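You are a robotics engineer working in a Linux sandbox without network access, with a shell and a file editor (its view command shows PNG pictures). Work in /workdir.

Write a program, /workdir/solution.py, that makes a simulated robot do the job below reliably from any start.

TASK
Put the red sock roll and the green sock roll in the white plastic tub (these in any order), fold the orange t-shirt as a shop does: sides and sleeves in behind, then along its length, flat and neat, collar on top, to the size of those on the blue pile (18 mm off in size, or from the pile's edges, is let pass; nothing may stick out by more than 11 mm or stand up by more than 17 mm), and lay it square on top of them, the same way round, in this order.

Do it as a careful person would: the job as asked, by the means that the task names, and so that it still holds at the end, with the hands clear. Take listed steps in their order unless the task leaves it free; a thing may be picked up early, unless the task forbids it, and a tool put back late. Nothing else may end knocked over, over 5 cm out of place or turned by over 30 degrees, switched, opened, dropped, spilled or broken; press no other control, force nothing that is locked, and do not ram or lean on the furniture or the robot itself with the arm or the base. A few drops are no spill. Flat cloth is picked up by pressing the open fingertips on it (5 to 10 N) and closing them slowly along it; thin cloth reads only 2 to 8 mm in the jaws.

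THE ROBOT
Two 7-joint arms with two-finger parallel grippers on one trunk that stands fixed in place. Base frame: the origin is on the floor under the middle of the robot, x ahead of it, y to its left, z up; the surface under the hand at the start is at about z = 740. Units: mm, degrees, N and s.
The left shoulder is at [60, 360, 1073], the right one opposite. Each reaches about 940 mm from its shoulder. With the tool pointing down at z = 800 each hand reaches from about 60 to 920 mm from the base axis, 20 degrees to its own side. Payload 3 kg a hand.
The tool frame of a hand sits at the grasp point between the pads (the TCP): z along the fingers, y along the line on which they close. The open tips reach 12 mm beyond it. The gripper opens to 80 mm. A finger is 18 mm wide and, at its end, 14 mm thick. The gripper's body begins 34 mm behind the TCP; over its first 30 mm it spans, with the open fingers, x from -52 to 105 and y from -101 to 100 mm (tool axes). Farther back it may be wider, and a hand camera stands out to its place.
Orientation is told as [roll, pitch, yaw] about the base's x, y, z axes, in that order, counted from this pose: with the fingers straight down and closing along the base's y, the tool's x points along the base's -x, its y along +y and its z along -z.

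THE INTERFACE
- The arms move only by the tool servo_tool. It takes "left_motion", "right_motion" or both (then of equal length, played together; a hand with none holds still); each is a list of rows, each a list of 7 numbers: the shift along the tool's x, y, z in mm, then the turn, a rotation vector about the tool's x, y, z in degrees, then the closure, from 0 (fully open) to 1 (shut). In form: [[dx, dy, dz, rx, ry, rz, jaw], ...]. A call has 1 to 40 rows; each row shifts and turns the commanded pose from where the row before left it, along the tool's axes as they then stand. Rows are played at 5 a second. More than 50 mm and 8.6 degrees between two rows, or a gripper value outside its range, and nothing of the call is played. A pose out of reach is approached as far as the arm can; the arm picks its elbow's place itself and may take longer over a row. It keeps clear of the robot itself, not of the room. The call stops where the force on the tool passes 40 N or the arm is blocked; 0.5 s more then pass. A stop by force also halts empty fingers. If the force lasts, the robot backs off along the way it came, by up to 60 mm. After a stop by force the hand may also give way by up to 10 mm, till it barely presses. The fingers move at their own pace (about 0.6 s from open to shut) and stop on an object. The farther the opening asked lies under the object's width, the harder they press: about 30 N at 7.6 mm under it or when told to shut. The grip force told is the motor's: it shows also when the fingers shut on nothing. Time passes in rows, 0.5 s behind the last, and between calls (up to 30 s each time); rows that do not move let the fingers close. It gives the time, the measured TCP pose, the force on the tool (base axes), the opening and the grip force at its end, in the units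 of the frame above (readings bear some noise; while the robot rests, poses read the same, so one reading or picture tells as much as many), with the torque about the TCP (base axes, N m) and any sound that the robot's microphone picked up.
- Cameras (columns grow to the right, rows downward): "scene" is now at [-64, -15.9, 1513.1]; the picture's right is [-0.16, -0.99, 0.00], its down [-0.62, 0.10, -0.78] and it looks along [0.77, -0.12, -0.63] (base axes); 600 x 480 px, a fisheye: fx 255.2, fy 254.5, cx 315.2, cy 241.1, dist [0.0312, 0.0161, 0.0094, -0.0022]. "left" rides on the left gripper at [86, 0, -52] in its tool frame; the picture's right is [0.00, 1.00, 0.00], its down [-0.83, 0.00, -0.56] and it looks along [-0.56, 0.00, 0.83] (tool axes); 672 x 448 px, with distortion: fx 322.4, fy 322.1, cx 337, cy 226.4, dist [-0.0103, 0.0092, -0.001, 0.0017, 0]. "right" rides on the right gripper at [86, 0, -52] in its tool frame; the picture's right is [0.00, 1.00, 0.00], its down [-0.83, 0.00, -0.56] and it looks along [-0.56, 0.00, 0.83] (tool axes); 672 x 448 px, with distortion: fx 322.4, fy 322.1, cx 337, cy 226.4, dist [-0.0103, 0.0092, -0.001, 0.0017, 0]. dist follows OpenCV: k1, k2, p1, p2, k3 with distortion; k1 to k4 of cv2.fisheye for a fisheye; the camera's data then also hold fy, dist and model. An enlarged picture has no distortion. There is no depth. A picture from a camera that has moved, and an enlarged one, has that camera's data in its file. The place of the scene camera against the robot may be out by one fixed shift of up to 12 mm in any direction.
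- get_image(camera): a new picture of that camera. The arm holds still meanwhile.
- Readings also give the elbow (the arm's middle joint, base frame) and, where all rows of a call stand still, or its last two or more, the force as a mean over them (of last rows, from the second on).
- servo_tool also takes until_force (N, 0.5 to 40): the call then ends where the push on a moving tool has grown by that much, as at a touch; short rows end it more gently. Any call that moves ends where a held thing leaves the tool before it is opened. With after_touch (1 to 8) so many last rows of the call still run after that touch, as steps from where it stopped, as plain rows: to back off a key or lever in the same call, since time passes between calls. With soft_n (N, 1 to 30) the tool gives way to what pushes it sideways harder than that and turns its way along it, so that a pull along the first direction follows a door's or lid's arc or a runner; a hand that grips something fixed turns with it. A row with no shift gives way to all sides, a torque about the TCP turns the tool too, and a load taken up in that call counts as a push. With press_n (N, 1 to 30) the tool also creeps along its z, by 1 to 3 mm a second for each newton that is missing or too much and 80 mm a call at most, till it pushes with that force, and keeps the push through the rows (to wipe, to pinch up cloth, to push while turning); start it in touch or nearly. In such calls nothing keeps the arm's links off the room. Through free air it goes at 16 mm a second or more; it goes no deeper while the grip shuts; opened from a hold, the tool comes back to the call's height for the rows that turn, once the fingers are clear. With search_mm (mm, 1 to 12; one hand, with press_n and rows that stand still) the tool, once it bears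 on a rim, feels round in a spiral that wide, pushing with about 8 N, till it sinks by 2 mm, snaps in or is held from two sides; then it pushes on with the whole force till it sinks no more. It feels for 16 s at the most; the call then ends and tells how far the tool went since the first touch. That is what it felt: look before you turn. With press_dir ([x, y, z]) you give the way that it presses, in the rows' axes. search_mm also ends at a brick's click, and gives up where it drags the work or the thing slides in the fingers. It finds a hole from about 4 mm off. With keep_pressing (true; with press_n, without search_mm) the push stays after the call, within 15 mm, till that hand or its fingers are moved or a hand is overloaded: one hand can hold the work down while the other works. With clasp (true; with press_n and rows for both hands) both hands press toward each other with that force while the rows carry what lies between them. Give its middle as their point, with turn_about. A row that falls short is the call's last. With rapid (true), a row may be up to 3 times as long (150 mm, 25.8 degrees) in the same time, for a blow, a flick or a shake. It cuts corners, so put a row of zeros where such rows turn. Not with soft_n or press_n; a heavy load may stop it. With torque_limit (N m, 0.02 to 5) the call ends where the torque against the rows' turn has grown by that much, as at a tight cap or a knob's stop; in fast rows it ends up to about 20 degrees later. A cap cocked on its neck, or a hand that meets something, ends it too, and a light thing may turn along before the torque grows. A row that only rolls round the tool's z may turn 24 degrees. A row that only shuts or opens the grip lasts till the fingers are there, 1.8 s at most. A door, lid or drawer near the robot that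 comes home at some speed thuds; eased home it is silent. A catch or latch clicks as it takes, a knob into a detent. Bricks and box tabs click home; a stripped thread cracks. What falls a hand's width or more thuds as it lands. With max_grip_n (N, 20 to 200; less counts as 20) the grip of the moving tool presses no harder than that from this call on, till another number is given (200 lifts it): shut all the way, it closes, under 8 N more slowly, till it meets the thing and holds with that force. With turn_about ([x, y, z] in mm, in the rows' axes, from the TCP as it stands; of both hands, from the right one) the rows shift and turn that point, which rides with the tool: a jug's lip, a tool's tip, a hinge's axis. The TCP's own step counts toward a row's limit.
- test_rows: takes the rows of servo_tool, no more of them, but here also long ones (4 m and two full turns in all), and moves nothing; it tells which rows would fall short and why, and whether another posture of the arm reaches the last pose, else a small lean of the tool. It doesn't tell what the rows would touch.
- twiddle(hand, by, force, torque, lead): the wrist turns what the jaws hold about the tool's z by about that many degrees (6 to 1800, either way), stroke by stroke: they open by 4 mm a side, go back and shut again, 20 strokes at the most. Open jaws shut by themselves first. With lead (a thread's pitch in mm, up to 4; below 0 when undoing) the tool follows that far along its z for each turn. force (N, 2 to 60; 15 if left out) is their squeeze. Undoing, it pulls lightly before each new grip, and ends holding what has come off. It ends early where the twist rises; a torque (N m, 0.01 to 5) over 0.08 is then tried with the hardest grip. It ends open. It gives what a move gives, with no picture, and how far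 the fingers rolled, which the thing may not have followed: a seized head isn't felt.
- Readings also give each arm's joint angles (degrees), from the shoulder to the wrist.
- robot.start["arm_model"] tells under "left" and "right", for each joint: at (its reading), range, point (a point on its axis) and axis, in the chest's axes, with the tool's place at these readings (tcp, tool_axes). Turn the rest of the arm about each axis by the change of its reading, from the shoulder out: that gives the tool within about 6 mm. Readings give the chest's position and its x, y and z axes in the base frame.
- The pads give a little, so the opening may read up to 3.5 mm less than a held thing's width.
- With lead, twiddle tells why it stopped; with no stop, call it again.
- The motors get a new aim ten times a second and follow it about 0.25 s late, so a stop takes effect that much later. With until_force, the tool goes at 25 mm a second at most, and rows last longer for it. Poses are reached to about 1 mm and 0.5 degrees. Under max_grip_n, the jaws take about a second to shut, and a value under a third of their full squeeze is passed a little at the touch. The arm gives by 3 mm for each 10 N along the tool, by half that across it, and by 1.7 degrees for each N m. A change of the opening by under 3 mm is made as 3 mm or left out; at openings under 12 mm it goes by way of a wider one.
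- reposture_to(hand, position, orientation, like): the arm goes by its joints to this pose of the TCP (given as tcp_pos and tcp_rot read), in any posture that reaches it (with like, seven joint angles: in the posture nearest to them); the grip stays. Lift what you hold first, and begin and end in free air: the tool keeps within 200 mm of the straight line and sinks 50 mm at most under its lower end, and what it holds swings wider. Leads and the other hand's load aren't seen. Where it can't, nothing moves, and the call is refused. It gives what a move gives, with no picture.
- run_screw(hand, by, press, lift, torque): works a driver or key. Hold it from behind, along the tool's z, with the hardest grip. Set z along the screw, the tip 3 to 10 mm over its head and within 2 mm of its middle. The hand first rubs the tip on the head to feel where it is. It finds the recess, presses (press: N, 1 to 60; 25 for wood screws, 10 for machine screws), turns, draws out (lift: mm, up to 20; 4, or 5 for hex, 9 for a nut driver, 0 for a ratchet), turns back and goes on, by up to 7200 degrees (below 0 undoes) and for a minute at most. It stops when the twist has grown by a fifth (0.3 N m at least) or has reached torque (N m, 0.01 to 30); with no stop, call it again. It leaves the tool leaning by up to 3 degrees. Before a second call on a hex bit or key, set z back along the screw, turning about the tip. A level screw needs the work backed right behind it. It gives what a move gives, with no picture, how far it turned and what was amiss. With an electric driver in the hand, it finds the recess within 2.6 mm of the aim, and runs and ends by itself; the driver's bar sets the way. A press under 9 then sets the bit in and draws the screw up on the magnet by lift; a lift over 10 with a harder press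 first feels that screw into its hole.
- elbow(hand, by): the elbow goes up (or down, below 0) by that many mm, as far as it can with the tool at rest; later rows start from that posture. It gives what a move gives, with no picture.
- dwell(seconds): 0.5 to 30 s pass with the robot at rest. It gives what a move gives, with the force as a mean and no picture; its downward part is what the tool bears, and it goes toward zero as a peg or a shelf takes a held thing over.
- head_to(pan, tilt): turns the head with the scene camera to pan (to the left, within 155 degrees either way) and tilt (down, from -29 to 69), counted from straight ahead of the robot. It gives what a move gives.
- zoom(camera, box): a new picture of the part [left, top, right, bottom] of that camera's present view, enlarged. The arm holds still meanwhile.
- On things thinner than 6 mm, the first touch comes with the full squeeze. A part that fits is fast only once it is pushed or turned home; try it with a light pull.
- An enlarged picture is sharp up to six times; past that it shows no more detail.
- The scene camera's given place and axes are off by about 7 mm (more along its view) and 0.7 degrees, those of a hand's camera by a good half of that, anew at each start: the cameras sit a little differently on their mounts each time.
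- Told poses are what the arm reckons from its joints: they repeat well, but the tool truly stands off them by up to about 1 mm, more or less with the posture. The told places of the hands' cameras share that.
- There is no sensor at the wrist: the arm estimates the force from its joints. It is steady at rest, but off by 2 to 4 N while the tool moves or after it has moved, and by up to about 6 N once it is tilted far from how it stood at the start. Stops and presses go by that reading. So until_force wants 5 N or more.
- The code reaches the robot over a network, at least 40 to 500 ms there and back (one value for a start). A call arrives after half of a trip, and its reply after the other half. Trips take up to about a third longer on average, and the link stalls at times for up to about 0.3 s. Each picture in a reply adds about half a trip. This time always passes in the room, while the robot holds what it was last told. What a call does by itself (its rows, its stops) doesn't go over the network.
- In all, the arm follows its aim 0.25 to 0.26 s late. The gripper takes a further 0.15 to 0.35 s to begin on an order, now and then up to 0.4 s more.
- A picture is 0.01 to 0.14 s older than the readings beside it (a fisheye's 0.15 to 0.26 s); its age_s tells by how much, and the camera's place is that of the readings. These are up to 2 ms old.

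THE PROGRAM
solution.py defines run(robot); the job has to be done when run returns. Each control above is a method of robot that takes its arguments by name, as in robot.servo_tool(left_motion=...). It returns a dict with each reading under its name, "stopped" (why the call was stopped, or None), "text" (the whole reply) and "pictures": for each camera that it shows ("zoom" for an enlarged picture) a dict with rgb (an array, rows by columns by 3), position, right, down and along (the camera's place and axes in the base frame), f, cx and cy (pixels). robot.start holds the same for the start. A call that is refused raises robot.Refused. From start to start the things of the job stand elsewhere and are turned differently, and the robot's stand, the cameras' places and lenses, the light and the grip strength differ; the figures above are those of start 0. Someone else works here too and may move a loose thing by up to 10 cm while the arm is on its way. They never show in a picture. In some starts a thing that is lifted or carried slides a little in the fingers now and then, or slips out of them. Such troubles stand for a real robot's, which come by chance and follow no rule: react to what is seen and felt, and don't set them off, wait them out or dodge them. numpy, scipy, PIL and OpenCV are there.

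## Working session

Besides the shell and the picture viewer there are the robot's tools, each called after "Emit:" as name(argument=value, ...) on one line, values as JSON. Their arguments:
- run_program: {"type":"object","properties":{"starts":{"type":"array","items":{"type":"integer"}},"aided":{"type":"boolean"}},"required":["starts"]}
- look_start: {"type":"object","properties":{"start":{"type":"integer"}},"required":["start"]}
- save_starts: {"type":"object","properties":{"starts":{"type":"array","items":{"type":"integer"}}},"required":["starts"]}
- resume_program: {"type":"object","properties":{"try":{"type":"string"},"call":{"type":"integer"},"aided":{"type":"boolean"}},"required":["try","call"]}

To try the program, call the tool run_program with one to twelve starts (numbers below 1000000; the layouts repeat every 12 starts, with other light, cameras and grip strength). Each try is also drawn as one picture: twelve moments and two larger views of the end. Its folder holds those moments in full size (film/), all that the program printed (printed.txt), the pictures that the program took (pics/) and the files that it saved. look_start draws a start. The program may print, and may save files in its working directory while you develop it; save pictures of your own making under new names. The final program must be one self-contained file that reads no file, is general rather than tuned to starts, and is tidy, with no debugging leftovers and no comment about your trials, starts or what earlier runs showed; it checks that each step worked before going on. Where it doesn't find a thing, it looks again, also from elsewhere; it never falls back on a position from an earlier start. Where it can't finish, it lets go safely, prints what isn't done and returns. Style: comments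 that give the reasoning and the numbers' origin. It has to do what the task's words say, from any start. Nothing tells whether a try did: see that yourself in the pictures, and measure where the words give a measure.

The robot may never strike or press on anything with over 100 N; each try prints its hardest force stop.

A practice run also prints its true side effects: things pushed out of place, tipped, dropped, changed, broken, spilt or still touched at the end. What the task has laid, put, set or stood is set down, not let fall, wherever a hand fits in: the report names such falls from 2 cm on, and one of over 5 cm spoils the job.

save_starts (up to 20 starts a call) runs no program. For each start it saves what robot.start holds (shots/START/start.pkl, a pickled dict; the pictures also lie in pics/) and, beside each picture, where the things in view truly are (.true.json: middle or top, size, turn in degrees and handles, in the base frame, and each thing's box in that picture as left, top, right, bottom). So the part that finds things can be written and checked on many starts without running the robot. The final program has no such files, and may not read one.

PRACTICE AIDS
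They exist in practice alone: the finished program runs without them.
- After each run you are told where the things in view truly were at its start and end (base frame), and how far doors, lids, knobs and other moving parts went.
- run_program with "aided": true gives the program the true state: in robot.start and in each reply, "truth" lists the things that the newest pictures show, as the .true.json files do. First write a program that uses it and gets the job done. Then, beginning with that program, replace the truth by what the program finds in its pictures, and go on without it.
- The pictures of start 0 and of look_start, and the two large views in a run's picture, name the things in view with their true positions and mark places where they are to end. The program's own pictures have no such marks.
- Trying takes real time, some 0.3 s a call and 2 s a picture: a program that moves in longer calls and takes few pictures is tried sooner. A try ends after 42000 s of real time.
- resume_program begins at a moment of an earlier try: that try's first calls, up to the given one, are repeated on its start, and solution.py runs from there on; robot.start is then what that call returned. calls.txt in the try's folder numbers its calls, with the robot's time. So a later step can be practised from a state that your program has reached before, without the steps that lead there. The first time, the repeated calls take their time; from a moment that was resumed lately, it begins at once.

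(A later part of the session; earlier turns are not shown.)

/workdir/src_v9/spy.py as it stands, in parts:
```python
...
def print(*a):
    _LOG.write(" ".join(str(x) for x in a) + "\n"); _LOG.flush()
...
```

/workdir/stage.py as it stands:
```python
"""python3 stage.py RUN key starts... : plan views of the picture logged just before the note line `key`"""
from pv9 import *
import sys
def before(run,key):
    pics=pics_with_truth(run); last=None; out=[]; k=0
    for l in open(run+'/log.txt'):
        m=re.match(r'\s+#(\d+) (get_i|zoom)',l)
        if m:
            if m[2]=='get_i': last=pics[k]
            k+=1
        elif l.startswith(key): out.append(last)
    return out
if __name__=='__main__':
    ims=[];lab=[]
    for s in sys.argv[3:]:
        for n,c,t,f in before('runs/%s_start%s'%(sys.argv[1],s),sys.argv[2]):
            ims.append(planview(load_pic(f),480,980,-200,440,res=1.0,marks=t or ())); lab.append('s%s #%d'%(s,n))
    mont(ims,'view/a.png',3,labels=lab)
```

```bash
cd /workdir && for s in 0 1 2 3 4 5 7 9 10 11; do echo "== $s"; grep -n -B3 "^strip" runs/022_start$s/log.txt | grep -E "TRUTH|strip" | tail -2 | cut -c1-230; grep -m1 -o '"left_edge": [0-9.]*' <(tail -1 runs/022_start$s/state.jsonl); done; cat src/f_outline.py
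```

```text
== 0
121-  #114 get_i t=289.8(+0.0) w=4454 left TRUTH [[599, 370, 759], [689, 374, 751], [607, -16, 746], [674, 9, 768], [672, -95, 742]] top 771 open 0.56 CORNERS [[756, 379, 753], [549, 373, 742], [553, -79, 747], [771, -83, 753]] BL
122:strip [[660.8 135.5] 91.6 489x222] [-109.0, -107.0] [104.0, 106.0] [213.0, 214.0] 484.039 [3.0, 1.0, 0.0, 0.0, -1.0, -1.0, -0.0, -1.0, 0.0]
"left_edge": 529.5
== 1
120-  #113 get_i t=286.2(+0.0) w=4444 left TRUTH [[586, 373, 755], [692, 367, 755], [608, -20, 746], [675, 2, 764], [656, -98, 742]] top 765 open 0.57 CORNERS [[759, 373, 751], [548, 373, 742], [557, -88, 744], [765, -86, 751]] BL
121:strip [[655.1 133.7] 90.9 489x221] [-106.0, -109.0] [109.0, 107.0] [215.0, 216.0] 483.426 [2.0, 1.0, 1.0, 1.0, -1.0, 0.0, -0.0, -2.0, -1.0]
"left_edge": 529.5
== 2
111-  #104 get_i t=263.4(+0.0) w=4406 left TRUTH [[608, 358, 762], [692, 355, 748], [597, -25, 748], [684, -6, 766], [656, -109, 742]] top 766 open 0.55 CORNERS [[764, 359, 748], [553, 360, 748], [559, -97, 747], [758, -102, 749]]
112:strip [[657.2 123. ] 90.0 490x219] [-104.0, -105.0] [107.0, 105.0] [211.0, 209.0] 481.5 [2.0, 2.0, 1.0, 0.0, 0.0, 0.0, 0.0, 0.0, 2.0]
"left_edge": 382.5
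== 3
113-  #106 get_i t=253.0(+0.0) w=4000 left TRUTH [[585, 368, 759], [693, 361, 752], [604, -20, 749], [669, 5, 766], [658, -104, 742]] top 767 open 0.57 CORNERS [[762, 367, 748], [541, 368, 743], [568, -97, 743], [760, -96, 748]] B
114:strip [[654.6 132.1] 91.2 495x222] [-103.0, -110.0] [107.0, 108.0] [210.0, 218.0] 481.086 [6.0, 2.0, 2.0, 1.0, -1.0, -1.0, 0.0, -2.0, -1.0]
"left_edge": 481.5
== 4
111-  #104 get_i t=258.5(+0.0) w=4157 left TRUTH [[571, 372, 764], [681, 369, 758], [607, -22, 746], [657, 6, 762], [669, -97, 742]] top 773 open 0.56 CORNERS [[749, 376, 744], [548, 372, 752], [552, -79, 746], [771, -87, 748]] BL
112:strip [[652.2 140.6] 92.8 501x227] [-113.0, -96.0] [109.0, 113.0] [221.0, 209.0] 482.726 [4.0, 4.0, 0.0, 1.0, 0.0, -1.0, -2.0, -1.0, -2.0]
"left_edge": 430.5
== 5
111-  #104 get_i t=254.6(+0.0) w=4220 left TRUTH [[594, 366, 757], [689, 367, 752], [601, -15, 747], [654, 13, 770], [661, -98, 742]] top 775 open 0.56 CORNERS [[757, 374, 749], [546, 371, 743], [554, -83, 748], [761, -89, 750]] B
112:strip [[654.4 135.4] 91.3 492x220] [-106.0, -108.0] [108.0, 106.0] [214.0, 215.0] 483.895 [-0.0, 1.0, 0.0, 0.0, -0.0, -1.0, 0.0, -2.0, 1.0]
"left_edge": 483.0
== 7
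122-  #115 get_i t=287.5(+0.0) w=4378 left TRUTH [[593, 370, 758], [693, 364, 748], [605, -25, 746], [686, 2, 764], [656, -105, 742]] top 765 open 0.55 CORNERS [[755, 367, 754], [547, 370, 745], [560, -92, 749], [762, -92, 758]] B
123:strip [[656.5 131.3] 90.8 497x221] [-109.0, -108.0] [100.0, 105.0] [209.0, 213.0] 485.046 [3.0, 4.0, 1.0, 0.0, -1.0, -0.0, -2.0, -1.0, 0.0]
"left_edge": 531.0
== 9
118-  #111 get_i t=299.8(+0.0) w=5066 left TRUTH [[592, 369, 752], [693, 363, 746], [606, -14, 749], [668, 13, 764], [664, -99, 742]] top 768 open 0.56 CORNERS [[762, 373, 744], [551, 372, 754], [556, -84, 746], [765, -91, 748]] B
119:strip [[659.  133.2] 91.5 493x225] [-110.0, -110.0] [109.0, 107.0] [219.0, 217.0] 483.831 [3.0, 1.0, 1.0, 0.0, -0.0, -1.0, -2.0, -2.0, 0.0]
"left_edge": 481.5
== 10
120-  #113 get_i t=293.3(+0.0) w=4356 left TRUTH [[590, 367, 755], [690, 368, 753], [604, -16, 746], [667, -3, 766], [672, -99, 742]] top 766 open 0.56 CORNERS [[759, 372, 748], [548, 367, 745], [552, -78, 755], [765, -87, 758]] B
121:strip [[658.6 130.7] 91.4 489x226] [-110.0, -106.0] [108.0, 106.0] [218.0, 212.0] 487.496 [-0.0, -1.0, 0.0, -0.0, 1.0, 0.0, -0.0, 1.0, 0.0]
"left_edge": 580.5
== 11
112-  #105 get_i t=284.1(+0.0) w=4273 left TRUTH [[584, 355, 753], [690, 357, 752], [603, -24, 749], [666, -13, 763], [667, -107, 742]] top 769 open 0.56 CORNERS [[759, 364, 749], [548, 361, 743], [547, -89, 744], [767, -88, 755]]
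113:strip [[656.5 123.4] 90.9 490x226] [-109.0, -104.0] [111.0, 108.0] [220.0, 212.0] 484.074 [1.0, -1.0, 1.0, 0.0, -0.0, -1.0, -1.0, 0.0, 0.0]
"left_edge": 381.0


# ---------------------------------------------------------------- the shirt's outline
# Points of the flat shirt are given as (aside, down): mm from its middle line and from the line
# through the collar's tips. The figures are measured on pictures of the shirt lying flat.

NECK = [(0, 18), (30, 13), (57, 0), (69, 11)]
SHOULDER = [(152, 44), (215, 80)]
CUFF = [(273, 127), (222, 212)]
HALF_WIDTH, LENGTH = 180.0, 485.0


def mirrored(points):
    return [(-aside, down) for aside, down in reversed(points)]


# Stretches of the outline, all running round the shirt the same way, for the side with aside > 0.
TOP_PART = mirrored(NECK[1:]) + NECK + SHOULDER
SLEEVE_PART = NECK + SHOULDER + CUFF
HEM_PART = [(HALF_WIDTH, LENGTH - 140), (HALF_WIDTH, LENGTH), (HALF_WIDTH - 170, LENGTH)]


class Lie:
    """How a flat part of the shirt lies: where its pattern's origin is, and the bearing of "down"."""

    def __init__(self, origin, turn, misfit=0.0):
        self.origin, self.turn, self.misfit = np.asarray(origin, float), turn, misfit

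    def at(self, points):
        points = np.asarray(points, float)
        return self.origin + points[..., 1:] * heading(self.turn) - points[..., :1] * across(heading(self.turn))

    def pattern(self, points):
        d = np.asarray(points, float) - self.origin
        return np.stack([-d @ across(heading(self.turn)), d @ heading(self.turn)], -1)


class Sight:
    """The shirt as one picture shows it on the level plane at height z."""

    def __init__(self, picture, z, front):
        self.picture, self.z = picture, z
        found = patches(opened(plan(picture, z, coloured(picture, "orange")) > 0.5, 3), 2500.0)
        if not found:
            raise Trouble("the shirt is not in view")
        self.mask = found[0]
        self.points = points_of(self.mask)
        # Where the cloth hangs over the table's edge or leaves the picture, its outline tells nothing.
        shown = plan(picture, z, unhidden(picture).astype(np.float32)) > 0.9
        self.known = (cv2.erode(shown.astype(np.uint8), np.ones((5, 5))) > 0) & (PLAN_X[:, None] > front)
        depth = [cv2.distanceTransform(m.astype(np.uint8), cv2.DIST_L2, 5) for m in (~self.mask, self.mask)]
        self.outside = GRID * (depth[0] - depth[1] + self.mask - 0.5)
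        contours = cv2.findContours(self.mask.astype(np.uint8), cv2.RETR_EXTERNAL, cv2.CHAIN_APPROX_NONE)[0]
        columns, rows = max(contours, key=len)[:, 0].T
        self.rim = to_base(rows, columns)[self.known[rows, columns]]

    def _errors(self, points, wanted, order):
        """By how much points are farther out of the cloth than wanted. Unseen ones count as 6 mm."""
        columns, rows = np.moveaxis(to_plan(points), -1, 0)
        error = map_coordinates(self.outside, [rows, columns], order=order, mode="nearest") - wanted
        return np.where(map_coordinates(self.known, [rows, columns], order=0), error, 6.0)

    def fit(self, part, side, turn, leeway):
        """The lie at which a stretch of the pattern, on that side (1 or -1), best follows the outline.

        Probes 4 mm inside and outside of the stretch are tried all along the outline and at all
        turns within the leeway, and the best tries are refined. The misfit is their mean error in mm.
        """
        corners = np.array(part, float)
        run = np.r_[0.0, np.cumsum(np.linalg.norm(np.diff(corners, axis=0), axis=1))]
        line = np.stack([np.interp(np.arange(0.0, run[-1], 8.0), run, c) for c in corners.T], 1)
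        step = np.gradient(line, axis=0)
        outward = np.c_[step[:, 1], -step[:, 0]] / np.linalg.norm(step, axis=1)[:, None]
        probes = np.vstack([line + 4 * outward, line - 4 * outward]) * (side, 1)
        wanted = np.repeat([4.0, -4.0], len(line))
        anchor = line[len(line) // 4] * (side, 1)
        tries = []
        for angle in np.arange(turn - leeway, turn + leeway + 1, 5.0):
            shape = Lie((0, 0), angle).at(probes - anchor)
            cost = np.minimum(np.abs(self._errors(self.rim[::3, None] + shape, wanted, 0)), 12).mean(1)
            tries.append((cost.min(), *self.rim[::3][cost.argmin()], angle))
        lies = []
        for _, *guess in sorted(tries)[:3]:
            best = least_squares(lambda g: self._errors(Lie(g[:2], g[2]).at(probes - anchor), wanted, 1), guess,
                                 loss="cauchy", f_scale=2.0, x_scale=(1, 1, 0.4), max_nfev=20)
            lies.append(Lie(Lie(best.x[:2], best.x[2]).at(-anchor), best.x[2], np.minimum(np.abs(best.fun), 12).mean()))
        return min(lies, key=lambda lie: lie.misfit)

    def tip(self, direction):
        """The shirt's farthest point that way, and the direction from it into the cloth."""
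        reach = self.points @ direction
        tip = self.points[reach > reach.max() - 3].mean(0)
        return tip, unit(self.points[np.linalg.norm(self.points - tip, axis=1) < 45].mean(0) - tip)

    def edge(self, lie, side, begin, end):
        """How far aside, at those two distances down, the straight line along one long edge runs."""
        aside, down = lie.pattern(self.points).T
        steps = np.arange(begin, end, 10.0)
        bands = [(d + 5, (side * aside[(down >= d) & (down < d + 10)]).max()) for d in steps if ((down >= d) & (down < d + 10)).any()]
        if len(bands) < 5:
            raise Trouble("the shirt is not where its outline said")
        at, reach = np.array(bands).T
        line = least_squares(lambda k: np.interp(at, (begin, end), k) - reach, [np.median(reach)] * 2, loss="cauchy", f_scale=2.0)
        return side * line.x

    def ends(self, lie, aside):
        """How far down the cloth begins and ends on the line that far aside."""
        across_line, down = lie.pattern(self.points).T
        down = down[np.abs(across_line - aside) < 4]
        if len(down) < 100:
            raise Trouble("the shirt is not where its outline said")
        return np.percentile(down, [0.2, 99.8]) + (-GRID / 2, GRID / 2)

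    def sides(self, box):
        """How far the cloth reaches from the box's middle along each of its four sides, in bands of 10 mm.

        The corners, which are round, are left out.
        """
        along, aside = box.local(self.points)
        profiles = []
        for out, by, size in ((along, aside, box.width), (aside, along, box.length), (-along, aside, box.width), (-aside, along, box.length)):
            bands = np.linspace(25 - size / 2, size / 2 - 25, 18)
            profiles.append([out[np.abs(by - band) < 6].max(initial=0.0) + GRID / 2 for band in bands])
        return np.array(profiles)

    def ring(self, lie):
        """How much darker than the cloth beside it the seam is that only the front's collar has.

        That seam follows an ellipse 67 mm wide and 70 mm deep. It is sought within 8 mm of there,
        on the near side only, since a folded sleeve may lie on the other.
        """
        light = np.log(cv2.GaussianBlur(self.picture["rgb"][..., 1].astype(np.float32), (0, 0), 0.5) + 3)
        angles = np.radians(np.arange(-62.0, 0.0, 1.0))
        shifts = np.mgrid[-8:9:1.0, -3:14:1.0].reshape(2, -1).T[:, None]

        def along(grown):
            flat = lie.at(shifts + np.c_[(67 + grown) * np.sin(angles), (70 + grown) * np.cos(angles)])
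            columns, rows = project(self.picture, np.dstack([flat, np.full(flat.shape[:2], self.z)]))
            return map_coordinates(light, [rows, columns], order=1, mode="nearest")

        return np.clip((along(-4.0) + along(9.0)) / 2 - along(0.0), -0.1, 0.1).mean(1).max()
```

```bash
cd /workdir && for s in 0 4; do awk '/^strip/{f=1} f' runs/022_start$s/log.txt | grep -E "press_n|^[a-z]" | cut -c1-170 | head -22; done; cat pk.py; ls runs | tr '\n' ' ' | cut -c1-1500
```

```text
strip [[660.8 135.5] 91.6 489x222] [-109.0, -107.0] [104.0, 106.0] [213.0, 214.0] 484.039 [3.0, 1.0, 0.0, 0.0, -1.0, -1.0, -0.0, -1.0, 0.0]
shoulders [[93.0, 18.0], [-100.0, 28.0]]
  #121 servo t=307.8(+2.7) w=4599 8r press_n R[568 -79 756][ 3  0 17] w1.2 F[-1  1  9] e[ 300 -269 1275] 
  #125 servo t=315.1(+1.7) w=4890 8r press_n L[764 -87 758][ -3  21 159] w30.3 F[ 1 -1  3] e[ 355  220 1075] q[  19   76   27   52  -49   40 -145] left hand out of reach,
neat [[647.5 242.1] 92.5 238x255] [238.0, 235.0] [255.0, 240.0] 11.627 34.255 0.06
neat [[647.5 242.1] 92.5 238x255] [238.0, 235.0] [255.0, 240.0] 11.627 34.255 0.06
stereo [[647.5 242.1] 92.5 238x255] [8.0, 21.0, 29.0, 42.0, 62.0] 70.534 [532.0, 172.0] [-65.0, 119.0]
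pile [[654.  -65.2] 96.3 232x207] [[657.  -64.6] 92.5 232x207]
packet [[648.5 242.6] 92.0 239x254] [-115.0, -131.0] [122.0, 125.0] [237.0, 256.0] [[-112.0, 116.0], [-116.0, 117.0], [-118.0, 117.0], [-118.0, 118.0], [-119.0, 117.0]]
  #174 servo t=423.3(+2.7) w=5781 8r press_n R[548 132 753][ 3  0 17] w2.1 F[-1 -7  9] e[ 310 -192 1200] 
  #178 servo t=435.8(+7.1) w=6260 8r press_n L[765 139 758][ -3   0 160] w1.8 F[-2  0  9] e[ 360  271 1166] q[  16   59    3   74   -8   47 -177] 
stacked [[642.4 -58.2] 99.8 254x256] [[654.  -65.2] 96.3 232x207] 0.0
  #186 servo t=463.6(+2.7) w=6965 8r press_n R[ 664 -169  798][ 0  0 10] w2.7 F[-1  2  8] e[ 311 -299 1272] 
stacked [[642.9 -64.2] 101.6 257x258] [[654.  -65.2] 96.3 232x207] 152.0
stacked [[643.2 -64.5] 101.2 257x258] [[654.  -65.2] 96.3 232x207] 162.0
square 22.014
stacked [[ 696.2 -371.1] 16.3 261x247] [[ 699.2 -383.4] 17.2 232x207] 196.0
square 14.889
neat [[ 696.2 -371.1] 16.3 261x247] [261.0, 246.0] [247.0, 231.0] 12.93 45.6 0.035
neat [[ 696.2 -371.1] 16.3 261x247] [261.0, 246.0] [247.0, 231.0] 12.93 45.6 0.035
back [[740.7 370.8] -9.2 309x235] [[ 699.2 -383.4] 17.2 232x207] [[734.2 369.2] -9.1 309x235] [[ 695.  -392.2] 15.8 232x207]
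stacked [[ 696.5 -371.7] 16.9 260x246] [[ 699.2 -383.4] 17.2 232x207] 204.0
strip [[652.2 140.6] 92.8 501x227] [-113.0, -96.0] [109.0, 113.0] [221.0, 209.0] 482.726 [4.0, 4.0, 0.0, 1.0, 0.0, -1.0, -2.0, -1.0, -2.0]
shoulders [[98.0, 15.0], [-104.0, 32.0]]
  #111 servo t=279.8(+7.1) w=4431 8r press_n R[560 -78 755][ 3  0 18] w0.8 F[-2  0  9] e[ 298 -269 1277] 
  #113 servo t=289.6(+8.1) w=4774 10r press_n R[561 -78 755][ 3  0 18] w4.0 F[-2  0  8] e[ 299 -269 1277] 
  #117 servo t=297.2(+1.6) w=5045 8r press_n L[763 -88 758][ -3  22 160] w29.6 F[ 0  2 -1] e[ 353  217 1082] q[  20   75   23   54  -46   38 -143] left hand out of reach,
neat [[652.  242.2] 90.0 246x220] [246.0, 242.0] [220.0, 211.0] 6.0 10.5 0.098
stereo [[652.  242.2] 90.0 246x220] [9.0, 23.0, 30.0, 38.0, 43.0] 43.0 [552.0, 181.0] [-61.0, 100.0]
pile [[645.  -70.4] 92.5 232x207] [[652.  -68.3] 90.0 231x209]
packet [[652.  242.2] 90.0 246x220] [-109.0, -103.0] [108.0, 99.0] [217.0, 202.0] [[-120.0, 121.0], [-122.0, 122.0], [-120.0, 120.0], [-112.0, 120.0], [-110.0, 122.0]]
  #172 servo t=415.1(+3.5) w=5843 8r press_n R[552 137 759][ 3  0 15] w6.8 F[-1  2  8] e[ 303 -184 1202] 
  #176 servo t=424.6(+4.1) w=6246 8r press_n L[750 138 753][ -3   0 158] w4.4 F[-1  1  7] e[ 359  278 1176] q[  14   57    6   79  -11   45 -177] 
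stacked [[641.1 -75.1] 88.8 253x219] [[645.  -70.4] 92.5 232x207] 0.0
stacked [[641.2 -76.3] 89.0 253x219] [[645.  -70.4] 92.5 232x207] 0.0
square 12.672
neat [[641.2 -76.3] 89.0 253x219] [253.0, 249.0] [219.0, 214.0] 3.267 13.324 0.015
neat [[641.2 -76.3] 89.0 253x219] [253.0, 249.0] [219.0, 214.0] 3.267 13.324 0.015
stacked [[ 675.7 -479.1] -6.7 254x219] [[ 677.4 -479.5] -6.3 232x207] 0.0
square 2.467
neat [[ 675.7 -479.1] -6.7 254x219] [254.0, 251.0] [219.0, 214.0] 3.199 13.013 0.036
neat [[ 675.7 -479.1] -6.7 254x219] [254.0, 251.0] [219.0, 214.0] 3.199 13.013 0.036
back [[724.5 264.4] -11.0 309x234] [[ 677.4 -479.5] -6.3 232x207] [[720.6 268.5] -11.2 309x235] [[ 675.6 -486.1] -4.5 232x209]
stacked [[ 676.  -479.1] -6.5 254x219] [[ 677.4 -479.5] -6.3 232x207] 0.0
"""python3 pk.py RUN key index x0 x1 y0 y1 res z starts... : close plans of the picture before a note"""
from stage import *
from packet import fixed, line
run0,key,idx=sys.argv[1],sys.argv[2],int(sys.argv[3]); x0,x1,y0,y1,res,z=map(float,sys.argv[4:10])
ims=[];lab=[]
for s in sys.argv[10:]:
    run='runs/%s_start%s'%(run0,s); b=before(run,key)
    if len(b)>idx and b:
        n,c,t,f=b[idx]; tz=re.search(r'top (\d+)',line(run,n))
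        ims.append(planview(fixed(run,f,n),x0,x1,y0,y1,z=z,res=res,marks=t or ())); lab.append('s%s #%d top %s'%(s,n,tz[1] if tz else ''))
mont(ims,'view/a.png',4 if len(ims)>6 else 3,labels=lab)
002_start1 003_start0 004_start0 004_start2 004_start6 004_start7 005_start0 005_start1 005_start12 005_start13 005_start3 005_start5 005_start7 005_start9 006_start10 006_start2 006_start4 006_start6 007_start0 007_start1 007_start10 007_start2 007_start3 007_start4 007_start5 007_start7 008_start0 008_start10 008_start11 008_start2 008_start3 008_start4 008_start6 008_start8 009_start0 009_start1 009_start2 009_start4 009_start5 009_start6 009_start8 009_start9 010_start4 011_start0 011_start1 011_start10 011_start11 011_start2 011_start3 011_start4 011_start5 011_start6 011_start7 011_start8 011_start9 012_start0 012_start1 012_start10 012_start11 012_start2 012_start3 012_start4 012_start5 012_start6 012_start7 012_start8 012_start9 013_start0 013_start1 013_start10 013_start11 013_start2 013_start3 013_start4 013_start5 013_start6 013_start7 013_start8 013_start9 014_start0 015_start2 016_start0 016_start1 016_start11 016_start2 016_start3 016_start6 016_start8 017_start0 017_start1 017_start2 017_start3 018_start0 018_start1 018_start10 018_start11 018_start2 018_start3 018_start4 018_start5 018_start6 018_start7 018_start8 018_start9 019_start0 019_start1 019_start10 019_start11 019_start2 019_start3 019_start4 019_start5 019_start6 019_start7 019_start8 019_start9 020_start0 020_start1 020_start10 020_start11 020_start2 020_start3 020_start4 020_start5 020_start6 020_start7 020_start8 020_start9 021_start0 021_start1 021_start10 021_start11 021_start2 021_start3 021_s
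```

```bash
cd /workdir && python3 pk.py 022 strip 0 520 800 -140 400 1.0 746 1 3 4 && ls runs/022_start4/ runs/022_start4/film | head -40
```

```text
runs/022_start4/:
calls.txt
film
film.png
log.txt
pics
printed.txt
solution.py
state.jsonl

runs/022_start4/film:
00_0s.png
01_30s.png
02_56s.png
03_85s.png
04_116s.png
05_147s.png
06_191s.png
07_252s.png
08_315s.png
09_393s.png
10_490s.png
11_601s.png
```

View /workdir/view/a.png

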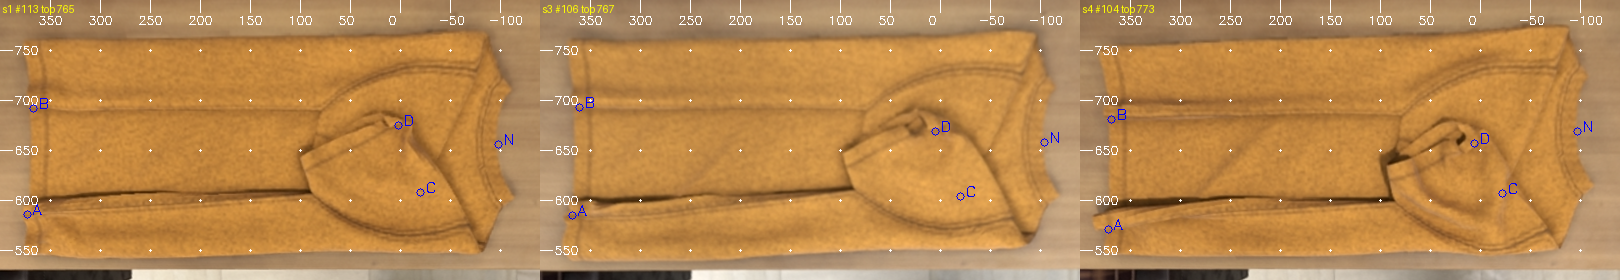

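```bash
cd /workdir
cp -r src src_v10; cat src/x17.py; cat fake.py; cat t_clash.py | head -60; sed -n 1,200p src_v8/i_fold.py | grep -n -A32 "^def pinch_ends"; cat build.sh
```

```text
def note(*a): pass
def which(robot):
    return min(STARTS, key=lambda n: np.linalg.norm(np.array(STARTS[n]) - np.r_[robot.start["left_tcp_pos"], robot.start["right_tcp_pos"]]))
Arms.holds = lambda s, h: s.opening[h] == SHUT
Arms.width = lambda s, h: max(4.0, s.now[h + "_width"])
def run(robot):
    global FAR_RIDGE, NEAR_RIDGE, NEAR_TILT
    cell = Cell(robot); arms = cell.arms; cell.front = arms.front = 530
    n = which(robot)
    pile = cell.find("pile", "right")
    if pile.middle[1] > -390: cell.slide_pile("pile", pile.moved((pile.middle[0] - 10, PILE_WAITS), pile.turn), 30.0)
    cell.rest()
    cases = [(fr, nr, tilt) for fr in (-8, -20, -30) for nr in (-6, 8, 18) for tilt in (24, 29, 34)]
    for FAR_RIDGE, NEAR_RIDGE, NEAR_TILT in cases[n::12] + [(-20, 8, 29)] * (n > 2):
        try:
            held = pinch_ends(cell, np.array([(752.0, -100.0), (561.0, -92.0)]), 0.0, 30.0)
            q = np.round(arms.now["left_joint angles"]), np.round(arms.now["right_joint angles"])
            carry(cell, {h: changed(p, z=TABLE + 24) for h, p in held.items()})
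            for span in range(4, 50, 5):
                ok = arms.go({"right": changed(held["right"], xy=held["right"][:2] + (span, 0), z=TABLE + 24)})
                if not ok or "leant" in arms.now["text"]: break
            print("P", FAR_RIDGE, NEAR_RIDGE, NEAR_TILT, "touch after", span, ok, *q)
            arms.go({"right": changed(held["right"], z=TABLE + 24)})
            def at(y, z, cant): return {h: changed(p, xy=(p[0] - 2, y), z=z, lean=(p[4:6] + (0, cant)) * (h == "right")) for h, p in held.items()}
            carry(cell, at(-40, 880, 5), at(-90, 910, 8), at(-170, 793, 10))
            for span in range(4, 50, 5):
                p = at(-170, 793, 10)["right"]
                ok = arms.go({"right": changed(p, xy=p[:2] + (span, 0))})
                if not ok or "leant" in arms.now["text"]: break
            print("Q", FAR_RIDGE, NEAR_RIDGE, NEAR_TILT, "touch after", span, ok, np.round(arms.now["left_joint angles"]), np.round(arms.now["right_joint angles"]))
            arms.go({"right": p})
            carry(cell, *lay_off(at(-170, 793, 10), heading(-90), 0))
            cell.rest()
        except Trouble as t:
            print("P", FAR_RIDGE, NEAR_RIDGE, NEAR_TILT, "TROUBLE", t)
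            try: let_go(cell)
            except Trouble as t: print("let go", t)
"""kinematic stand-in for the robot, with drawn pictures: checks code paths and reach only"""
import sys, glob, pickle, numpy as np, cv2, kin
from scipy.spatial.transform import Rotation as Rot
from layouts import L
def load(tail):
    g={}; src=''.join(open(f).read() for f in sorted(glob.glob('/workdir/src/[a-y]_*.py')))+(open('/workdir/src/starts.py').read()+open(tail).read() if tail else '')
    open('/tmp/sol.py','w').write(src); exec(compile(src,'/tmp/sol.py','exec'),g); return g
DOWN=np.diag([-1.,1,-1])
class Fake:
    class Refused(Exception): pass
    def __init__(s,g,n,ik=True):
        s.g=g; s.start=pickle.load(open(f'/workdir/shots/{n}/start.pkl','rb')); s.ik=ik
        s.p={h:np.array(s.start[h+'_tcp_pos'],float) for h in('left','right')}; s.R={h:DOWN.copy() for h in s.p}; s.w={h:80. for h in s.p}; s.q={h:None for h in s.p}
        B=g['Box']; l=dict(L[n]); l.setdefault('pile',(678,-334,-90))
        s.box={'pile':B(l['pile'][:2],l['pile'][2]+90,226,205,781),'basket':B(l['basket'][:2],l['basket'][2]+90,310,234,800),'tub':B(l['tub'][:2],l['tub'][2],182,129,785)}
        s.edge=l['pile'][1]+910; s.shirt=s.box['basket'].middle+np.array([[-90,-70],[90,-70],[90,70],[-90,70]]); s.z=780; s.t=0; s.grip=4.0
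    def reply(s):
        r={'stopped':None,'text':'','time':s.t}
        for h in s.p:
            r[h+'_tcp_pos']=s.p[h].copy(); r[h+'_tcp_rot']=Rot.from_matrix(s.R[h]@DOWN).as_euler('xyz',degrees=True); r[h+'_width']=s.w[h]; r[h+'_ft_force']=[0,0,0]; r[h+'_elbow']=[0,0,0]
        return r
    def servo_tool(s,left_motion=None,right_motion=None,**k):
        M={h:m for h,m in(('left',left_motion),('right',right_motion)) if m}; n=len(next(iter(M.values()))); assert n<=40 and all(len(m)==n for m in M.values())
        for i in range(n):
            for h,m in M.items():
                r=np.array(m[i]); assert np.linalg.norm(r[:3])<=50 and np.linalg.norm(r[3:6])<=8.6,(h,r)
                s.p[h]=s.p[h]+s.R[h]@r[:3]; s.R[h]=s.R[h]@Rot.from_rotvec(r[3:6],degrees=True).as_matrix(); s.w[h]=max(80*(1-r[6]),s.grip)
                if s.ik and np.abs(r[:6]).max()>0.01:
                    s.q[h],e,a,_=kin.ik(h,s.p[h],s.R[h],s.q[h],it=22)
                    if e>3 or a>2: print('  !! IK',h,np.round(s.p[h]),np.round(Rot.from_matrix(s.R[h]@DOWN).as_euler('xyz',degrees=True)),'err %.0f %.0f'%(e,a),np.round(s.q[h]))
                P=s.p[h]+s.g['BODY']@s.R[h].T
                c=min([P[P[:,0]>520,2].min(initial=999)-740]+[np.maximum(b.gap(P),P[:,2]-b.top).min() for b in s.box.values()])
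                if c<3: print('  !! body',h,np.round(s.p[h]),'%.0f'%c)
            d=np.linalg.norm(s.p['left']-s.p['right'])
            if d<250 and not getattr(s,'close',0): print('  !! hands %.0f'%d,np.round(s.p['left']),np.round(s.p['right']))
        s.t+=n*0.2+1.0
        return s.reply()
    def elbow(s,**k): return s.reply()
    def reposture_to(s,hand,position,orientation,like):
        s.p[hand]=np.array(position); s.R[hand]=Rot.from_euler('xyz',orientation,degrees=True).as_matrix()@DOWN
        s.q[hand],e,a,_=kin.ik(hand,s.p[hand],s.R[hand],like)
        if e>3 or a>2: print('  !! reposture',hand,np.round(position),e,a)
        s.t+=3; return s.reply()
    def get_image(s,camera):
        R=s.R[camera]; pic=dict(position=s.p[camera]+R@[86,0,-52],right=R@[0,1,0],down=R@[-.829,0,-.559],along=R@[-.559,0,.829],f=322.,cx=337.,cy=226.)
        im=np.full((448,672,3),60,np.uint8)
        def poly(P,z,c):
            P=np.asarray(P,float); P=np.vstack([np.linspace(a,b,12) for a,b in zip(P,np.roll(P,-1,0))]); Q=np.c_[P,np.full(len(P),z)]
            Q=Q[(Q-pic['position'])@pic['along']>20]
            if len(Q)>2: cv2.fillPoly(im,[np.round(np.clip(np.stack(s.g['project'](pic,Q),1),-5000,5000)*16).astype(np.int32)],c,cv2.LINE_AA,4)
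        poly([[530,s.edge],[1370,s.edge],[1370,s.edge-1200],[530,s.edge-1200]],740,(160,128,92))
        for n,c in(('pile',(70,92,122)),('basket',(130,128,120)),('tub',(190,188,176))):
            for z in np.linspace(745,s.box[n].top,5): poly(s.box[n].corners(),z,c)
        poly(s.shirt,s.z,(210,143,66)); pic['rgb']=im; s.last=im
        return dict(s.reply(),pictures={camera:pic})
def stage(g,f):
    half=g['NECK']+g['SHOULDER']+g['CUFF']+[(187,200),(180,260),(180,g['LENGTH'])]; full=np.array(half+g['mirrored'](half),float); Lie=g['Lie']
    def after(name,fn,before=None):
        old=g[name]
        def new(*a,**k):
            print('>>',name,'t=%.0f'%f.t)
            if before: before(*a)
            r=old(*a,**k); fn(*a); return r
        g[name]=new
    def put(P,z=743): f.shirt=P; f.z=z
    g['mount_errors']=lambda p:{h:np.zeros(6) for h in f.p}; g['put_socks_away']=lambda c:c.find('tub','right')
    y=f.box['basket'].middle[1]-117
    oc=g['carry']
    def carry(cell,*l,**k):
        if f.z==780: put(np.array([[650,y-330],[740,y-200],[700,y-60],[580,y-100]]))
        return oc(cell,*l,**k)
    g['carry']=carry
    after('take_end',lambda *a:0,lambda *a:put(np.array([[690,130],[700,-50],[600,-200],[590,0]])))
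    after('lay_diagonal',lambda c,y:put(Lie((612,y-142),38).at(full)))
    after('spread',lambda c,lead,fur:put(Lie((745,c.lane-257),88).at(np.clip(full,(-999,0),(130,999))) if lead else Lie((808,c.lane-250),95).at(np.clip(full,(-999,0),(107,999)))))
    after('fold_near_side',lambda c,*a:put(Lie((653,c.hem-485),90).at(np.clip(full,(-105,0),(105,999)))))
    after('fold_in_half',lambda c,*a:(put(g['Box']((653,c.hem-118),90,236,206,0).corners(),754),setattr(f,'close',0)),lambda *a:setattr(f,'close',1))
    after('draw_onto_pile',lambda *a:(put(f.box['pile'].corners(),795),setattr(f,'close',0)),lambda *a:setattr(f,'close',1))
    g['Sight'].ring=lambda s,lie:0.08 if lie.turn<92 or lie.turn>150 else 0.0; g['peek']=lambda *a:0
    g['_CELL']=[]; oi=g['Cell'].__init__
    g['Cell'].__init__=lambda s,r:(oi(s,r),g['_CELL'].append(s))[0]; g['socks_in_tub']=lambda *a:[1,2]
    sl=g['Cell'].push
    def push(self,name,hand,contact,places):
        goal=places[-1]; print('>> push',name,np.round(goal.middle),'%.0f'%goal.turn,'t=%.0f'%f.t); full=name; name=name.split()[-1]
        keep=f.box.pop(name); fd=self.find
        def find(*a): 
            if name=='pile' and f.z>790: f.shirt=keep.moved(goal.middle,goal.turn).corners()
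            f.box[name]=keep.moved(goal.middle,goal.turn); del self.find; return fd(*a)
        self.find=find; return sl(self,full,hand,contact,places)
    g['Cell'].push=push
if __name__=='__main__':
    np.set_printoptions(precision=1,suppress=True,linewidth=200)
    for n in map(int,sys.argv[2:]):
        print('=====',n); g=load(sys.argv[1] if sys.argv[1]!='-' else None); f=Fake(g,n); stage(g,f)
        try: g['run'](f)
        except KeyError as e: print('KeyError',e); cv2.imwrite('/workdir/view/m.png',f.last[...,::-1])
        print('t=%.0f'%f.t)
import re,glob,numpy as np,kin
def pts(h,q):
    x,S,P,A=kin.fk(h,q)
    z=S[:,2]; 
    return dict(elb=P[3],wr=P[4],w7=P[6]+A[6]*((P[5]-P[6])@A[6]),fl=x-z*100,tcp=x,cam=x+S@[95,0,-60],b1=x+S@[0,90,-60],b2=x+S@[0,-90,-60],sh=P[0])
def seg(a,b,c,d):
    t=np.linspace(0,1,25)[:,None]; A=a+(b-a)*t; B=c+(d-c)*t
    return np.linalg.norm(A[:,None]-B[None],axis=2).min()
SEG=[('up','sh','elb'),('fore','elb','wr'),('wrist','wr','w7'),('neck','w7','fl'),('body','b1','b2'),('cam','fl','cam')]
def rep(ql,qr):
    L,R=pts('left',ql),pts('right',qr)
    o=sorted((seg(L[a],L[b],R[c],R[d]),n,m) for n,a,b in SEG for m,c,d in SEG)
    return ' '.join('%s-%s %.0f'%(n,m,d) for d,n,m in o[:5])
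if __name__=='__main__':
  for f in sorted(glob.glob('runs/019_start*/log.txt')+glob.glob('runs/020_start*/log.txt')):
    ql=qr=None
    for l in open(f):
        a=re.search(r' L\[.*?q\[(.*?)\]',l); b=re.search(r' R\[.*?q\[(.*?)\]',l)
        if a: ql=np.array(a[1].split(),float)
        if b: qr=np.array(b[1].split(),float)
        if (a or b) and ql is not None and qr is not None and ('other arm' in l or ('press_n' in l and '020' in f)):
            print(f[5:16],l.split()[0],'BLOCK' if 'other arm' in l else '     ',rep(ql,qr))
55:def pinch_ends(cell, spots, ridge, opening):
56-    """Pinch the right end of the folded shirt, the left hand at the far spot. Returns the two poses.
57-
58-    The arms pass each other only if the far hand leans no more than its reach needs and the near
59-    one leans back, with their cameras turned away from each other.
60-    """
61-    grips = {}
62-    for hand, spot, turn, tilt in zip(HANDS, spots, (ridge - 20, ridge + 8), (0.0, 29.0)):
63-        # A small cant brings the outer finger down to the table while the inner one is on the cloth.
64-        p = pose(spot, TABLE, turn - 180 * (hand == "left"), opening, 3 * across(heading(turn)) + tilt * heading(turn))
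65-        while wrist_distance(hand, p) > WRIST_REACH - 7 and tilt < 40:
66-            p[4:6] += heading(turn)
67-            tilt += 1
68-        # A leaning finger touches with its rear corner.
69-        grips[hand] = touching(changed(p, xy=spot + min(tilt, 8) * heading(turn)))
70-    ready = {h: changed(p, xy=p[:2] + (0, 130 * SIDE[h]), z=CLEAR + 60) for h, p in grips.items()}
71-    cell.travel(**ready)
72-    cell.arms.reposture("right", ready["right"], NEAR_POSTURE)
73-    cell.arms.raise_elbows()
74-    pinch(cell, **grips)
75-    return {h: cell.arms.at(h) for h in HANDS}
76-
77-
78-def part_hands(cell):
79-    """Take the hands apart, each toward its own side, before they go anywhere else."""
80-    cell.travel(**{h: changed(p, xy=p[:2] + (0, 130 * SIDE[h]), z=max(p[2], CLEAR + 40)) for h in HANDS for p in [cell.arms.at(h)]})
81-
82-
83-def lengthwise(sight):
84-    """The box round a folded shirt that lies along the table, and a lie at its middle."""
85-    box = box_round(sight.points, TABLE).turned_like(90.0)
86-    return box, Lie(box.middle, box.turn)
87-
#!/bin/sh
# build.sh tail.py [more]  -> dev solution with logging
cd /workdir; cat src/[a-y]_*.py "$@" src/spy.py > solution.py; python3 -m py_compile solution.py
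```

```bash
cd /workdir && cat kin.py; grep -n "def " src/c_vision.py; sed -n '/^def relief/,$p' src/c_vision.py; sed -n '/^def unhidden/,/^def /p' src/c_vision.py; sed -n '/^def plan/,/^def /p' src/c_vision.py; grep -n "PLAN_\|GRID" src/c_vision.py | head
```

```text
"""offline arm model for choosing poses"""
import pickle, numpy as np
from scipy.spatial.transform import Rotation as Rot
M = pickle.load(open('/workdir/shots/0/start.pkl','rb'))['arm_model']
DOWN = np.diag([-1.0, 1.0, -1.0])
def att(r=0,p=0,y=0): return Rot.from_euler('xyz',[r,p,y],degrees=True).as_matrix()@DOWN
def rod(a,t):
    K=np.array([[0,-a[2],a[1]],[a[2],0,-a[0]],[-a[1],a[0],0]]);return np.eye(3)+np.sin(t)*K+(1-np.cos(t))*K@K
def fk(h,q):
    m=M[h];R=np.eye(3);t=np.array([0,0,1073.]);P=[];A=[]
    for i in range(7):
        a=np.array(m['axis'][i]);a/=np.linalg.norm(a);p=np.array(m['point'][i])
        P.append(R@p+t);A.append(R@a)
        S=rod(a,np.radians(q[i]-m['at'][i]));t=t+R@(p-S@p);R=R@S
    return R@np.array(m['tcp'])+t,R@np.array(m['tool_axes']).T,np.array(P),np.array(A)
def ik(h,p,R,q=None,it=60):
    m=M[h];q=np.array(m['at'] if q is None else q,float);lo,hi=np.array(m['range']).T
    home=np.array([0,10,0,115,0,65,q[6]])
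    for k in range(it):
        x,S,P,A=fk(h,q);e=np.r_[(p-x)/300,Rot.from_matrix(R@S.T).as_rotvec()]
        J=np.vstack([np.cross(A,x-P).T/300,A.T]);Ji=J.T@np.linalg.inv(J@J.T+1e-3*np.eye(6))
        n=np.linalg.norm(e);e=e*min(1,0.4/(n+1e-9))
        d=np.degrees(Ji@e)
        if k<it-15: d+=(np.eye(7)-Ji@J)@(0.1*(home-q)*np.array([.2,0,1,0,.3,0,0])+np.maximum(0,lo+20-q)*.5-np.maximum(0,q-hi+20)*.5)
        q=np.clip(q+d,lo,hi)
    x,S,P,A=fk(h,q)
    return q,np.linalg.norm(p-x),np.degrees(np.linalg.norm(Rot.from_matrix(R@S.T).as_rotvec())),P
def show(h,p,rpy,q=None):
    R=att(*rpy) if len(np.shape(rpy))==1 else rpy
    q,e,a,P=ik(h,np.array(p,float),R,q)
    print(h,p,rpy if len(np.shape(rpy))==1 else '','q',np.round(q).astype(int),'err %.0f %.0f'%(e,a),'elbow',np.round(P[3]),'wrist',np.round(P[4]),'d %.0f'%np.linalg.norm(P[4]-P[0]))
    return q
12:def project(picture, points):
30:def to_base(rows, columns):
34:def to_plan(points):
40:def plan(picture, z, layer):
47:def unhidden(picture):
54:def tints(picture):
73:def coloured(picture, colour):
91:def patches(mask, least):
98:def points_of(mask):
102:def opened(mask, size):
107:def box_round(points, top):
126:def find_box(picture, name, left_edge=np.inf):
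149:def table_edges(picture):
155:def remounted(picture, error):
163:def wood_grain(picture):
173:def grain_matches(first, second, half=22, search=18):
195:def mount_errors(pictures):
219:        def misfit(trial):
228:def camera_axes(picture):
232:def on_table(picture, rays):
237:def relief(pictures, box, level):
def relief(pictures, box, level):
    """Heights above the level within a box, a millimetre to a pixel, from pictures taken some way apart.

    Each is redrawn on one plane after another. Where a plane meets the cloth, its grain agrees in all of them.
    """
    along, aside = np.mgrid[-box.length / 2:box.length / 2, -box.width / 2:box.width / 2]
    flat = box.middle + along[..., None] * heading(box.turn) + aside[..., None] * across(heading(box.turn))
    lights = [np.log(p["rgb"].astype(np.float32).mean(2) + 3) for p in pictures]
    heights, scores = np.arange(-8.0, 72.0), []
    for height in heights:
        grains = []
        for picture, light in zip(pictures, lights):
            u, v = project(picture, np.dstack([flat, np.full(along.shape, level + height)]))
            drawn = cv2.remap(light, u.astype(np.float32), v.astype(np.float32), cv2.INTER_CUBIC)
            grain = cv2.GaussianBlur(drawn, (0, 0), 1.0) - cv2.GaussianBlur(drawn, (0, 0), 3.5)
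            grains.append(grain / np.sqrt(cv2.GaussianBlur(grain * grain, (0, 0), 4.0) + 1e-6))
        scores.append(cv2.GaussianBlur(sum(grains[k] * grains[k - 1] for k in range(len(grains))), (0, 0), 6.0))
    return heights[np.argmax(scores, axis=0)], flat
def unhidden(picture):
    """Pixels of a hand camera that its own open fingers, low on both sides, cannot cover."""
    v, u = np.indices(picture["rgb"].shape[:2])
    down, aside = (v - picture["cy"]) / picture["f"], np.abs(u - picture["cx"]) / picture["f"]
    return (down < 0.245) | (aside < 0.32) | (aside > 0.4 + down)


def tints(picture):
def plan(picture, z, layer):
    """A layer (an array the size of the picture) redrawn on the level plane at height z."""
    grid = np.stack(np.broadcast_arrays(PLAN_X[:, None], PLAN_Y[None, :], z), -1).astype(np.float32)
    u, v = project(picture, grid)
    return cv2.remap(layer, u.astype(np.float32), v.astype(np.float32), cv2.INTER_LINEAR)


def unhidden(picture):
4:# Pictures are redrawn as plans: views from straight above of a level plane, GRID mm to a pixel,
7:GRID = 1.5
8:PLAN_X = 1270.0 - GRID * np.arange(560)
9:PLAN_Y = 750.0 - GRID * np.arange(1060)
31:    return np.stack([PLAN_X[0] - GRID * np.asarray(rows), PLAN_Y[0] - GRID * np.asarray(columns)], -1)
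37:    return np.stack([(PLAN_Y[0] - points[..., 1]) / GRID, (PLAN_X[0] - points[..., 0]) / GRID], -1)
42:    grid = np.stack(np.broadcast_arrays(PLAN_X[:, None], PLAN_Y[None, :], z), -1).astype(np.float32)
95:    return [labels == k for k in order if stats[k, cv2.CC_STAT_AREA] * GRID ** 2 >= least]
109:    return Box(middle, wrap(turn if a >= b else turn + 90, 180), max(a, b) + GRID, min(a, b) + GRID, top)
137:    shared = (plan(picture, low, mask * clear) > 0.5) & (plan(picture, high, mask * clear) > 0.5) & (PLAN_Y < left_edge)
```

```bash
cd /workdir && python3 - <<'E'
import json
for s in range(12):
    L=[json.loads(l) for l in open(f'runs/022_start{s}/state.jsonl')]
    st=[x for x in L if x['lane']][0]
    b=st['boxes']; import numpy as np
    r=lambda v:[int(v[0][0]),int(v[0][1]),int(v[1])]
    t=b['tub']; ym=t[0][1]+abs(np.sin(np.radians(t[1])))*t[2]/2+abs(np.cos(np.radians(t[1])))*t[3]/2
    xm=t[0][0]-abs(np.cos(np.radians(t[1])))*t[2]/2-abs(np.sin(np.radians(t[1])))*t[3]/2
    print(s,'tub',r(t),'ymax %.0f xmin %.0f'%(ym,xm),'pile home',r(st['home']['pile']),'now',r(b['pile']),'basket',r(b['basket']),'lane',int(st['lane']),'hem',int(st['hem']),'edge',st['left_edge'],'front',st['front'])
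E
for s in 6 7 8; do echo == $s; grep -vE "^  #" runs/022_start$s/log.txt | cut -c1-170; done
```

```text
0 tub [940, -318, -83] ymax -220 xmin 867 pile home [695, -392, 15] now [694, -418, 18] basket [1061, 360, 0] lane 126 hem 372 edge 529.5 front 532.0
1 tub [915, -276, -90] ymax -185 xmin 852 pile home [682, -373, 6] now [683, -417, 8] basket [1055, 327, 0] lane 126 hem 372 edge 529.5 front 530.5
2 tub [935, -453, -86] ymax -358 xmin 865 pile home [681, -528, -6] now [681, -528, -6] basket [1059, 218, 0] lane 117 hem 362 edge 382.5 front 530.5
3 tub [924, -336, -82] ymax -238 xmin 850 pile home [690, -428, 1] now [690, -428, 1] basket [1057, 292, 0] lane 126 hem 372 edge 481.5 front 529.0
4 tub [945, -405, 84] ymax -308 xmin 873 pile home [675, -486, -4] now [675, -486, -4] basket [1055, 254, 0] lane 126 hem 372 edge 430.5 front 530.5
5 tub [918, -369, 77] ymax -267 xmin 836 pile home [680, -415, 4] now [680, -415, 4] basket [1058, 252, 0] lane 126 hem 372 edge 483.0 front 529.0
6 tub [934, -176, -82] ymax -77 xmin 859 pile home [695, -216, 1] now [695, -419, 3] basket [1059, 466, 0] lane 186 hem 372 edge 679.5 front 530.5
7 tub [939, -284, -89] ymax -191 xmin 874 pile home [695, -396, 8] now [693, -418, 11] basket [1057, 311, 0] lane 126 hem 372 edge 531.0 front 529.0
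8 tub [942, -264, 84] ymax -167 xmin 871 pile home [695, -316, 1] now [691, -421, 4] basket [1057, 405, 0] lane 126 hem 372 edge 582.0 front 530.5
9 tub [936, -330, 88] ymax -237 xmin 869 pile home [695, -435, 4] now [695, -435, 4] basket [1058, 321, 0] lane 126 hem 372 edge 481.5 front 530.5
10 tub [908, -248, 88] ymax -155 xmin 841 pile home [676, -335, 0] now [679, -417, 0] basket [1060, 428, 0] lane 126 hem 372 edge 580.5 front 530.5
11 tub [938, -437, -83] ymax -339 xmin 865 pile home [677, -512, 2] now [677, -512, 2] basket [1054, 228, 0] lane 115 hem 361 edge 381.0 front 530.5
== 6
variant 6 stroke 25.0 arch 195.0 lift 100.0 basket 0.0
sock [[634.  -37.5] -90.0 68x38] [[758.1 -26.7] 66.8 79x49] [634.0, -32.0, 755.0, 90.0, -0.0, -26.0, 76.0] 1.0
sock [[757.9 -27.1] 67.2 69x41] [[ 920.2 -132.4] 7.1 62x25] [760.0, -22.0, 755.0, 67.0, -1.0, -2.0, 76.0] 1.0
The shirt is taken up again: the basket was not found
sleeve [[606.7 -88.5] 38.3 m1.4] [[547.4 238.9] -17.7 m4.6]
spread [[747.9 -57.3] 85.6 m1.6] [[800.4 -89.6] 90.3 m3.6] 388.48 0.099
The shirt is taken up again: a pinch caught no cloth
sleeve [[714.7 -53.5] 44.1 m5.0] [[625.8 247.9] -10.6 m5.8]
sleeve [[736.6 -75. ] 47.9 m5.3] [[882.4 306.1] -87.7 m4.4]
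sleeve [[752.4 -75.1] 55.0 m4.6] [[853.2 305.9] -84.5 m3.9]
CUTOFF
== 7
variant 7 stroke 25.0 arch 195.0 lift 130.0 basket 6.0
sock [[ 653.2 -175.4] -70.6 68x40] [[ 744.2 -178.3] 84.8 70x48] [651.0, -170.0, 755.0, 109.0, 9.0, -25.0, 76.0] 1.0
sock [[ 742.9 -180.5] 85.2 68x41] [743.0, -174.0, 755.0, 85.0, -2.0, -26.0, 76.0] 1.0
sleeve [[611.9 -90.6] 40.5 m1.4] [[534.9 223. ] -12.8 m4.9]
spread [[ 743.8 -125.5] 83.8 m1.6] [[ 703.5 -146.8] 71.2 m1.2] 420.009 0.096
spread [[ 825.1 -139.7] 99.2 m1.3] [[ 810.2 -137.8] 96.8 m0.7] 435.624 0.01
far fold [98.0, 60.0] [105.0, 466.0] [[912.  -64.8] 97.5 m0.0] 131.69 47.56 [551.0, -53.0]
strip [[656.5 131.3] 90.8 497x221] [-109.0, -108.0] [100.0, 105.0] [209.0, 213.0] 485.046 [3.0, 4.0, 1.0, 0.0, -1.0, -0.0, -2.0, -1.0, 0.0]
shoulders [[89.0, 17.0], [-100.0, 27.0]]
neat [[645.2 237. ] 90.0 244x270] [244.0, 238.0] [270.0, 236.0] 25.5 25.5 0.059
STRICT the shirt is not folded to the pile's size
neat [[645.2 237. ] 90.0 244x270] [244.0, 238.0] [270.0, 236.0] 25.5 25.5 0.059
The shirt is taken up again: the shirt is not folded to the pile's size
opening the shirt: a move was cut short: out of reach
opening the shirt: a pinch caught no cloth
opening the shirt: a pinch caught no cloth
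The shirt is taken up again: a move was cut short: out of reach
The shirt does not lie neatly folded on the pile: a move was cut short: out of reach
What was pushed aside is not all back: a move was cut short: out of reach
back [[1057.8  311.2] 0.0 315x234] [[ 694.8 -419.7] 12.1 232x207] [[732.9 317. ] -6.1 310x235] [[ 695.2 -396.9] 8.9 231x208]
== 8
variant 8 stroke 25.0 arch 195.0 lift 160.0 basket 0.0
sock [[ 633.5 -118.7] 69.1 68x39] [[ 736.4 -146.6] 74.4 72x50] [636.0, -113.0, 755.0, 69.0, -9.0, -24.0, 76.0] 1.0
sock [[ 734.7 -147.2] 74.6 69x41] [736.0, -141.0, 755.0, 75.0, -7.0, -25.0, 76.0] 1.0
sleeve [[606.1 -89.3] 39.7 m2.3] [[522.7 130.2] 2.2 m5.7]
spread [[ 760.6 -115.1] 90.5 m1.2] [[ 741.9 -175.6] 76.3 m5.3] 392.604 0.099
The shirt is taken up again: the shirt does not lie open
sleeve [[716.  -58.9] 47.1 m4.1] [[603.1 248.8] -7.2 m5.4]
sleeve [[736. -74.] 55.1 m3.3] [[591.8 221.2] -2.2 m5.0]
sleeve [[ 804.7 -103.4] 63.1 m6.2] [[845.4 296.4] -73.5 m4.1]
sleeve [[ 804.9 -100.9] 63.2 m6.1] [[847.5 292.2] -74.5 m4.0]
The shirt is taken up again: the shirt could not be opened out
sleeve [[611.3 -84.1] 40.7 m2.5] [[924.4 338.6] -84.7 m4.4]
CUTOFF
```

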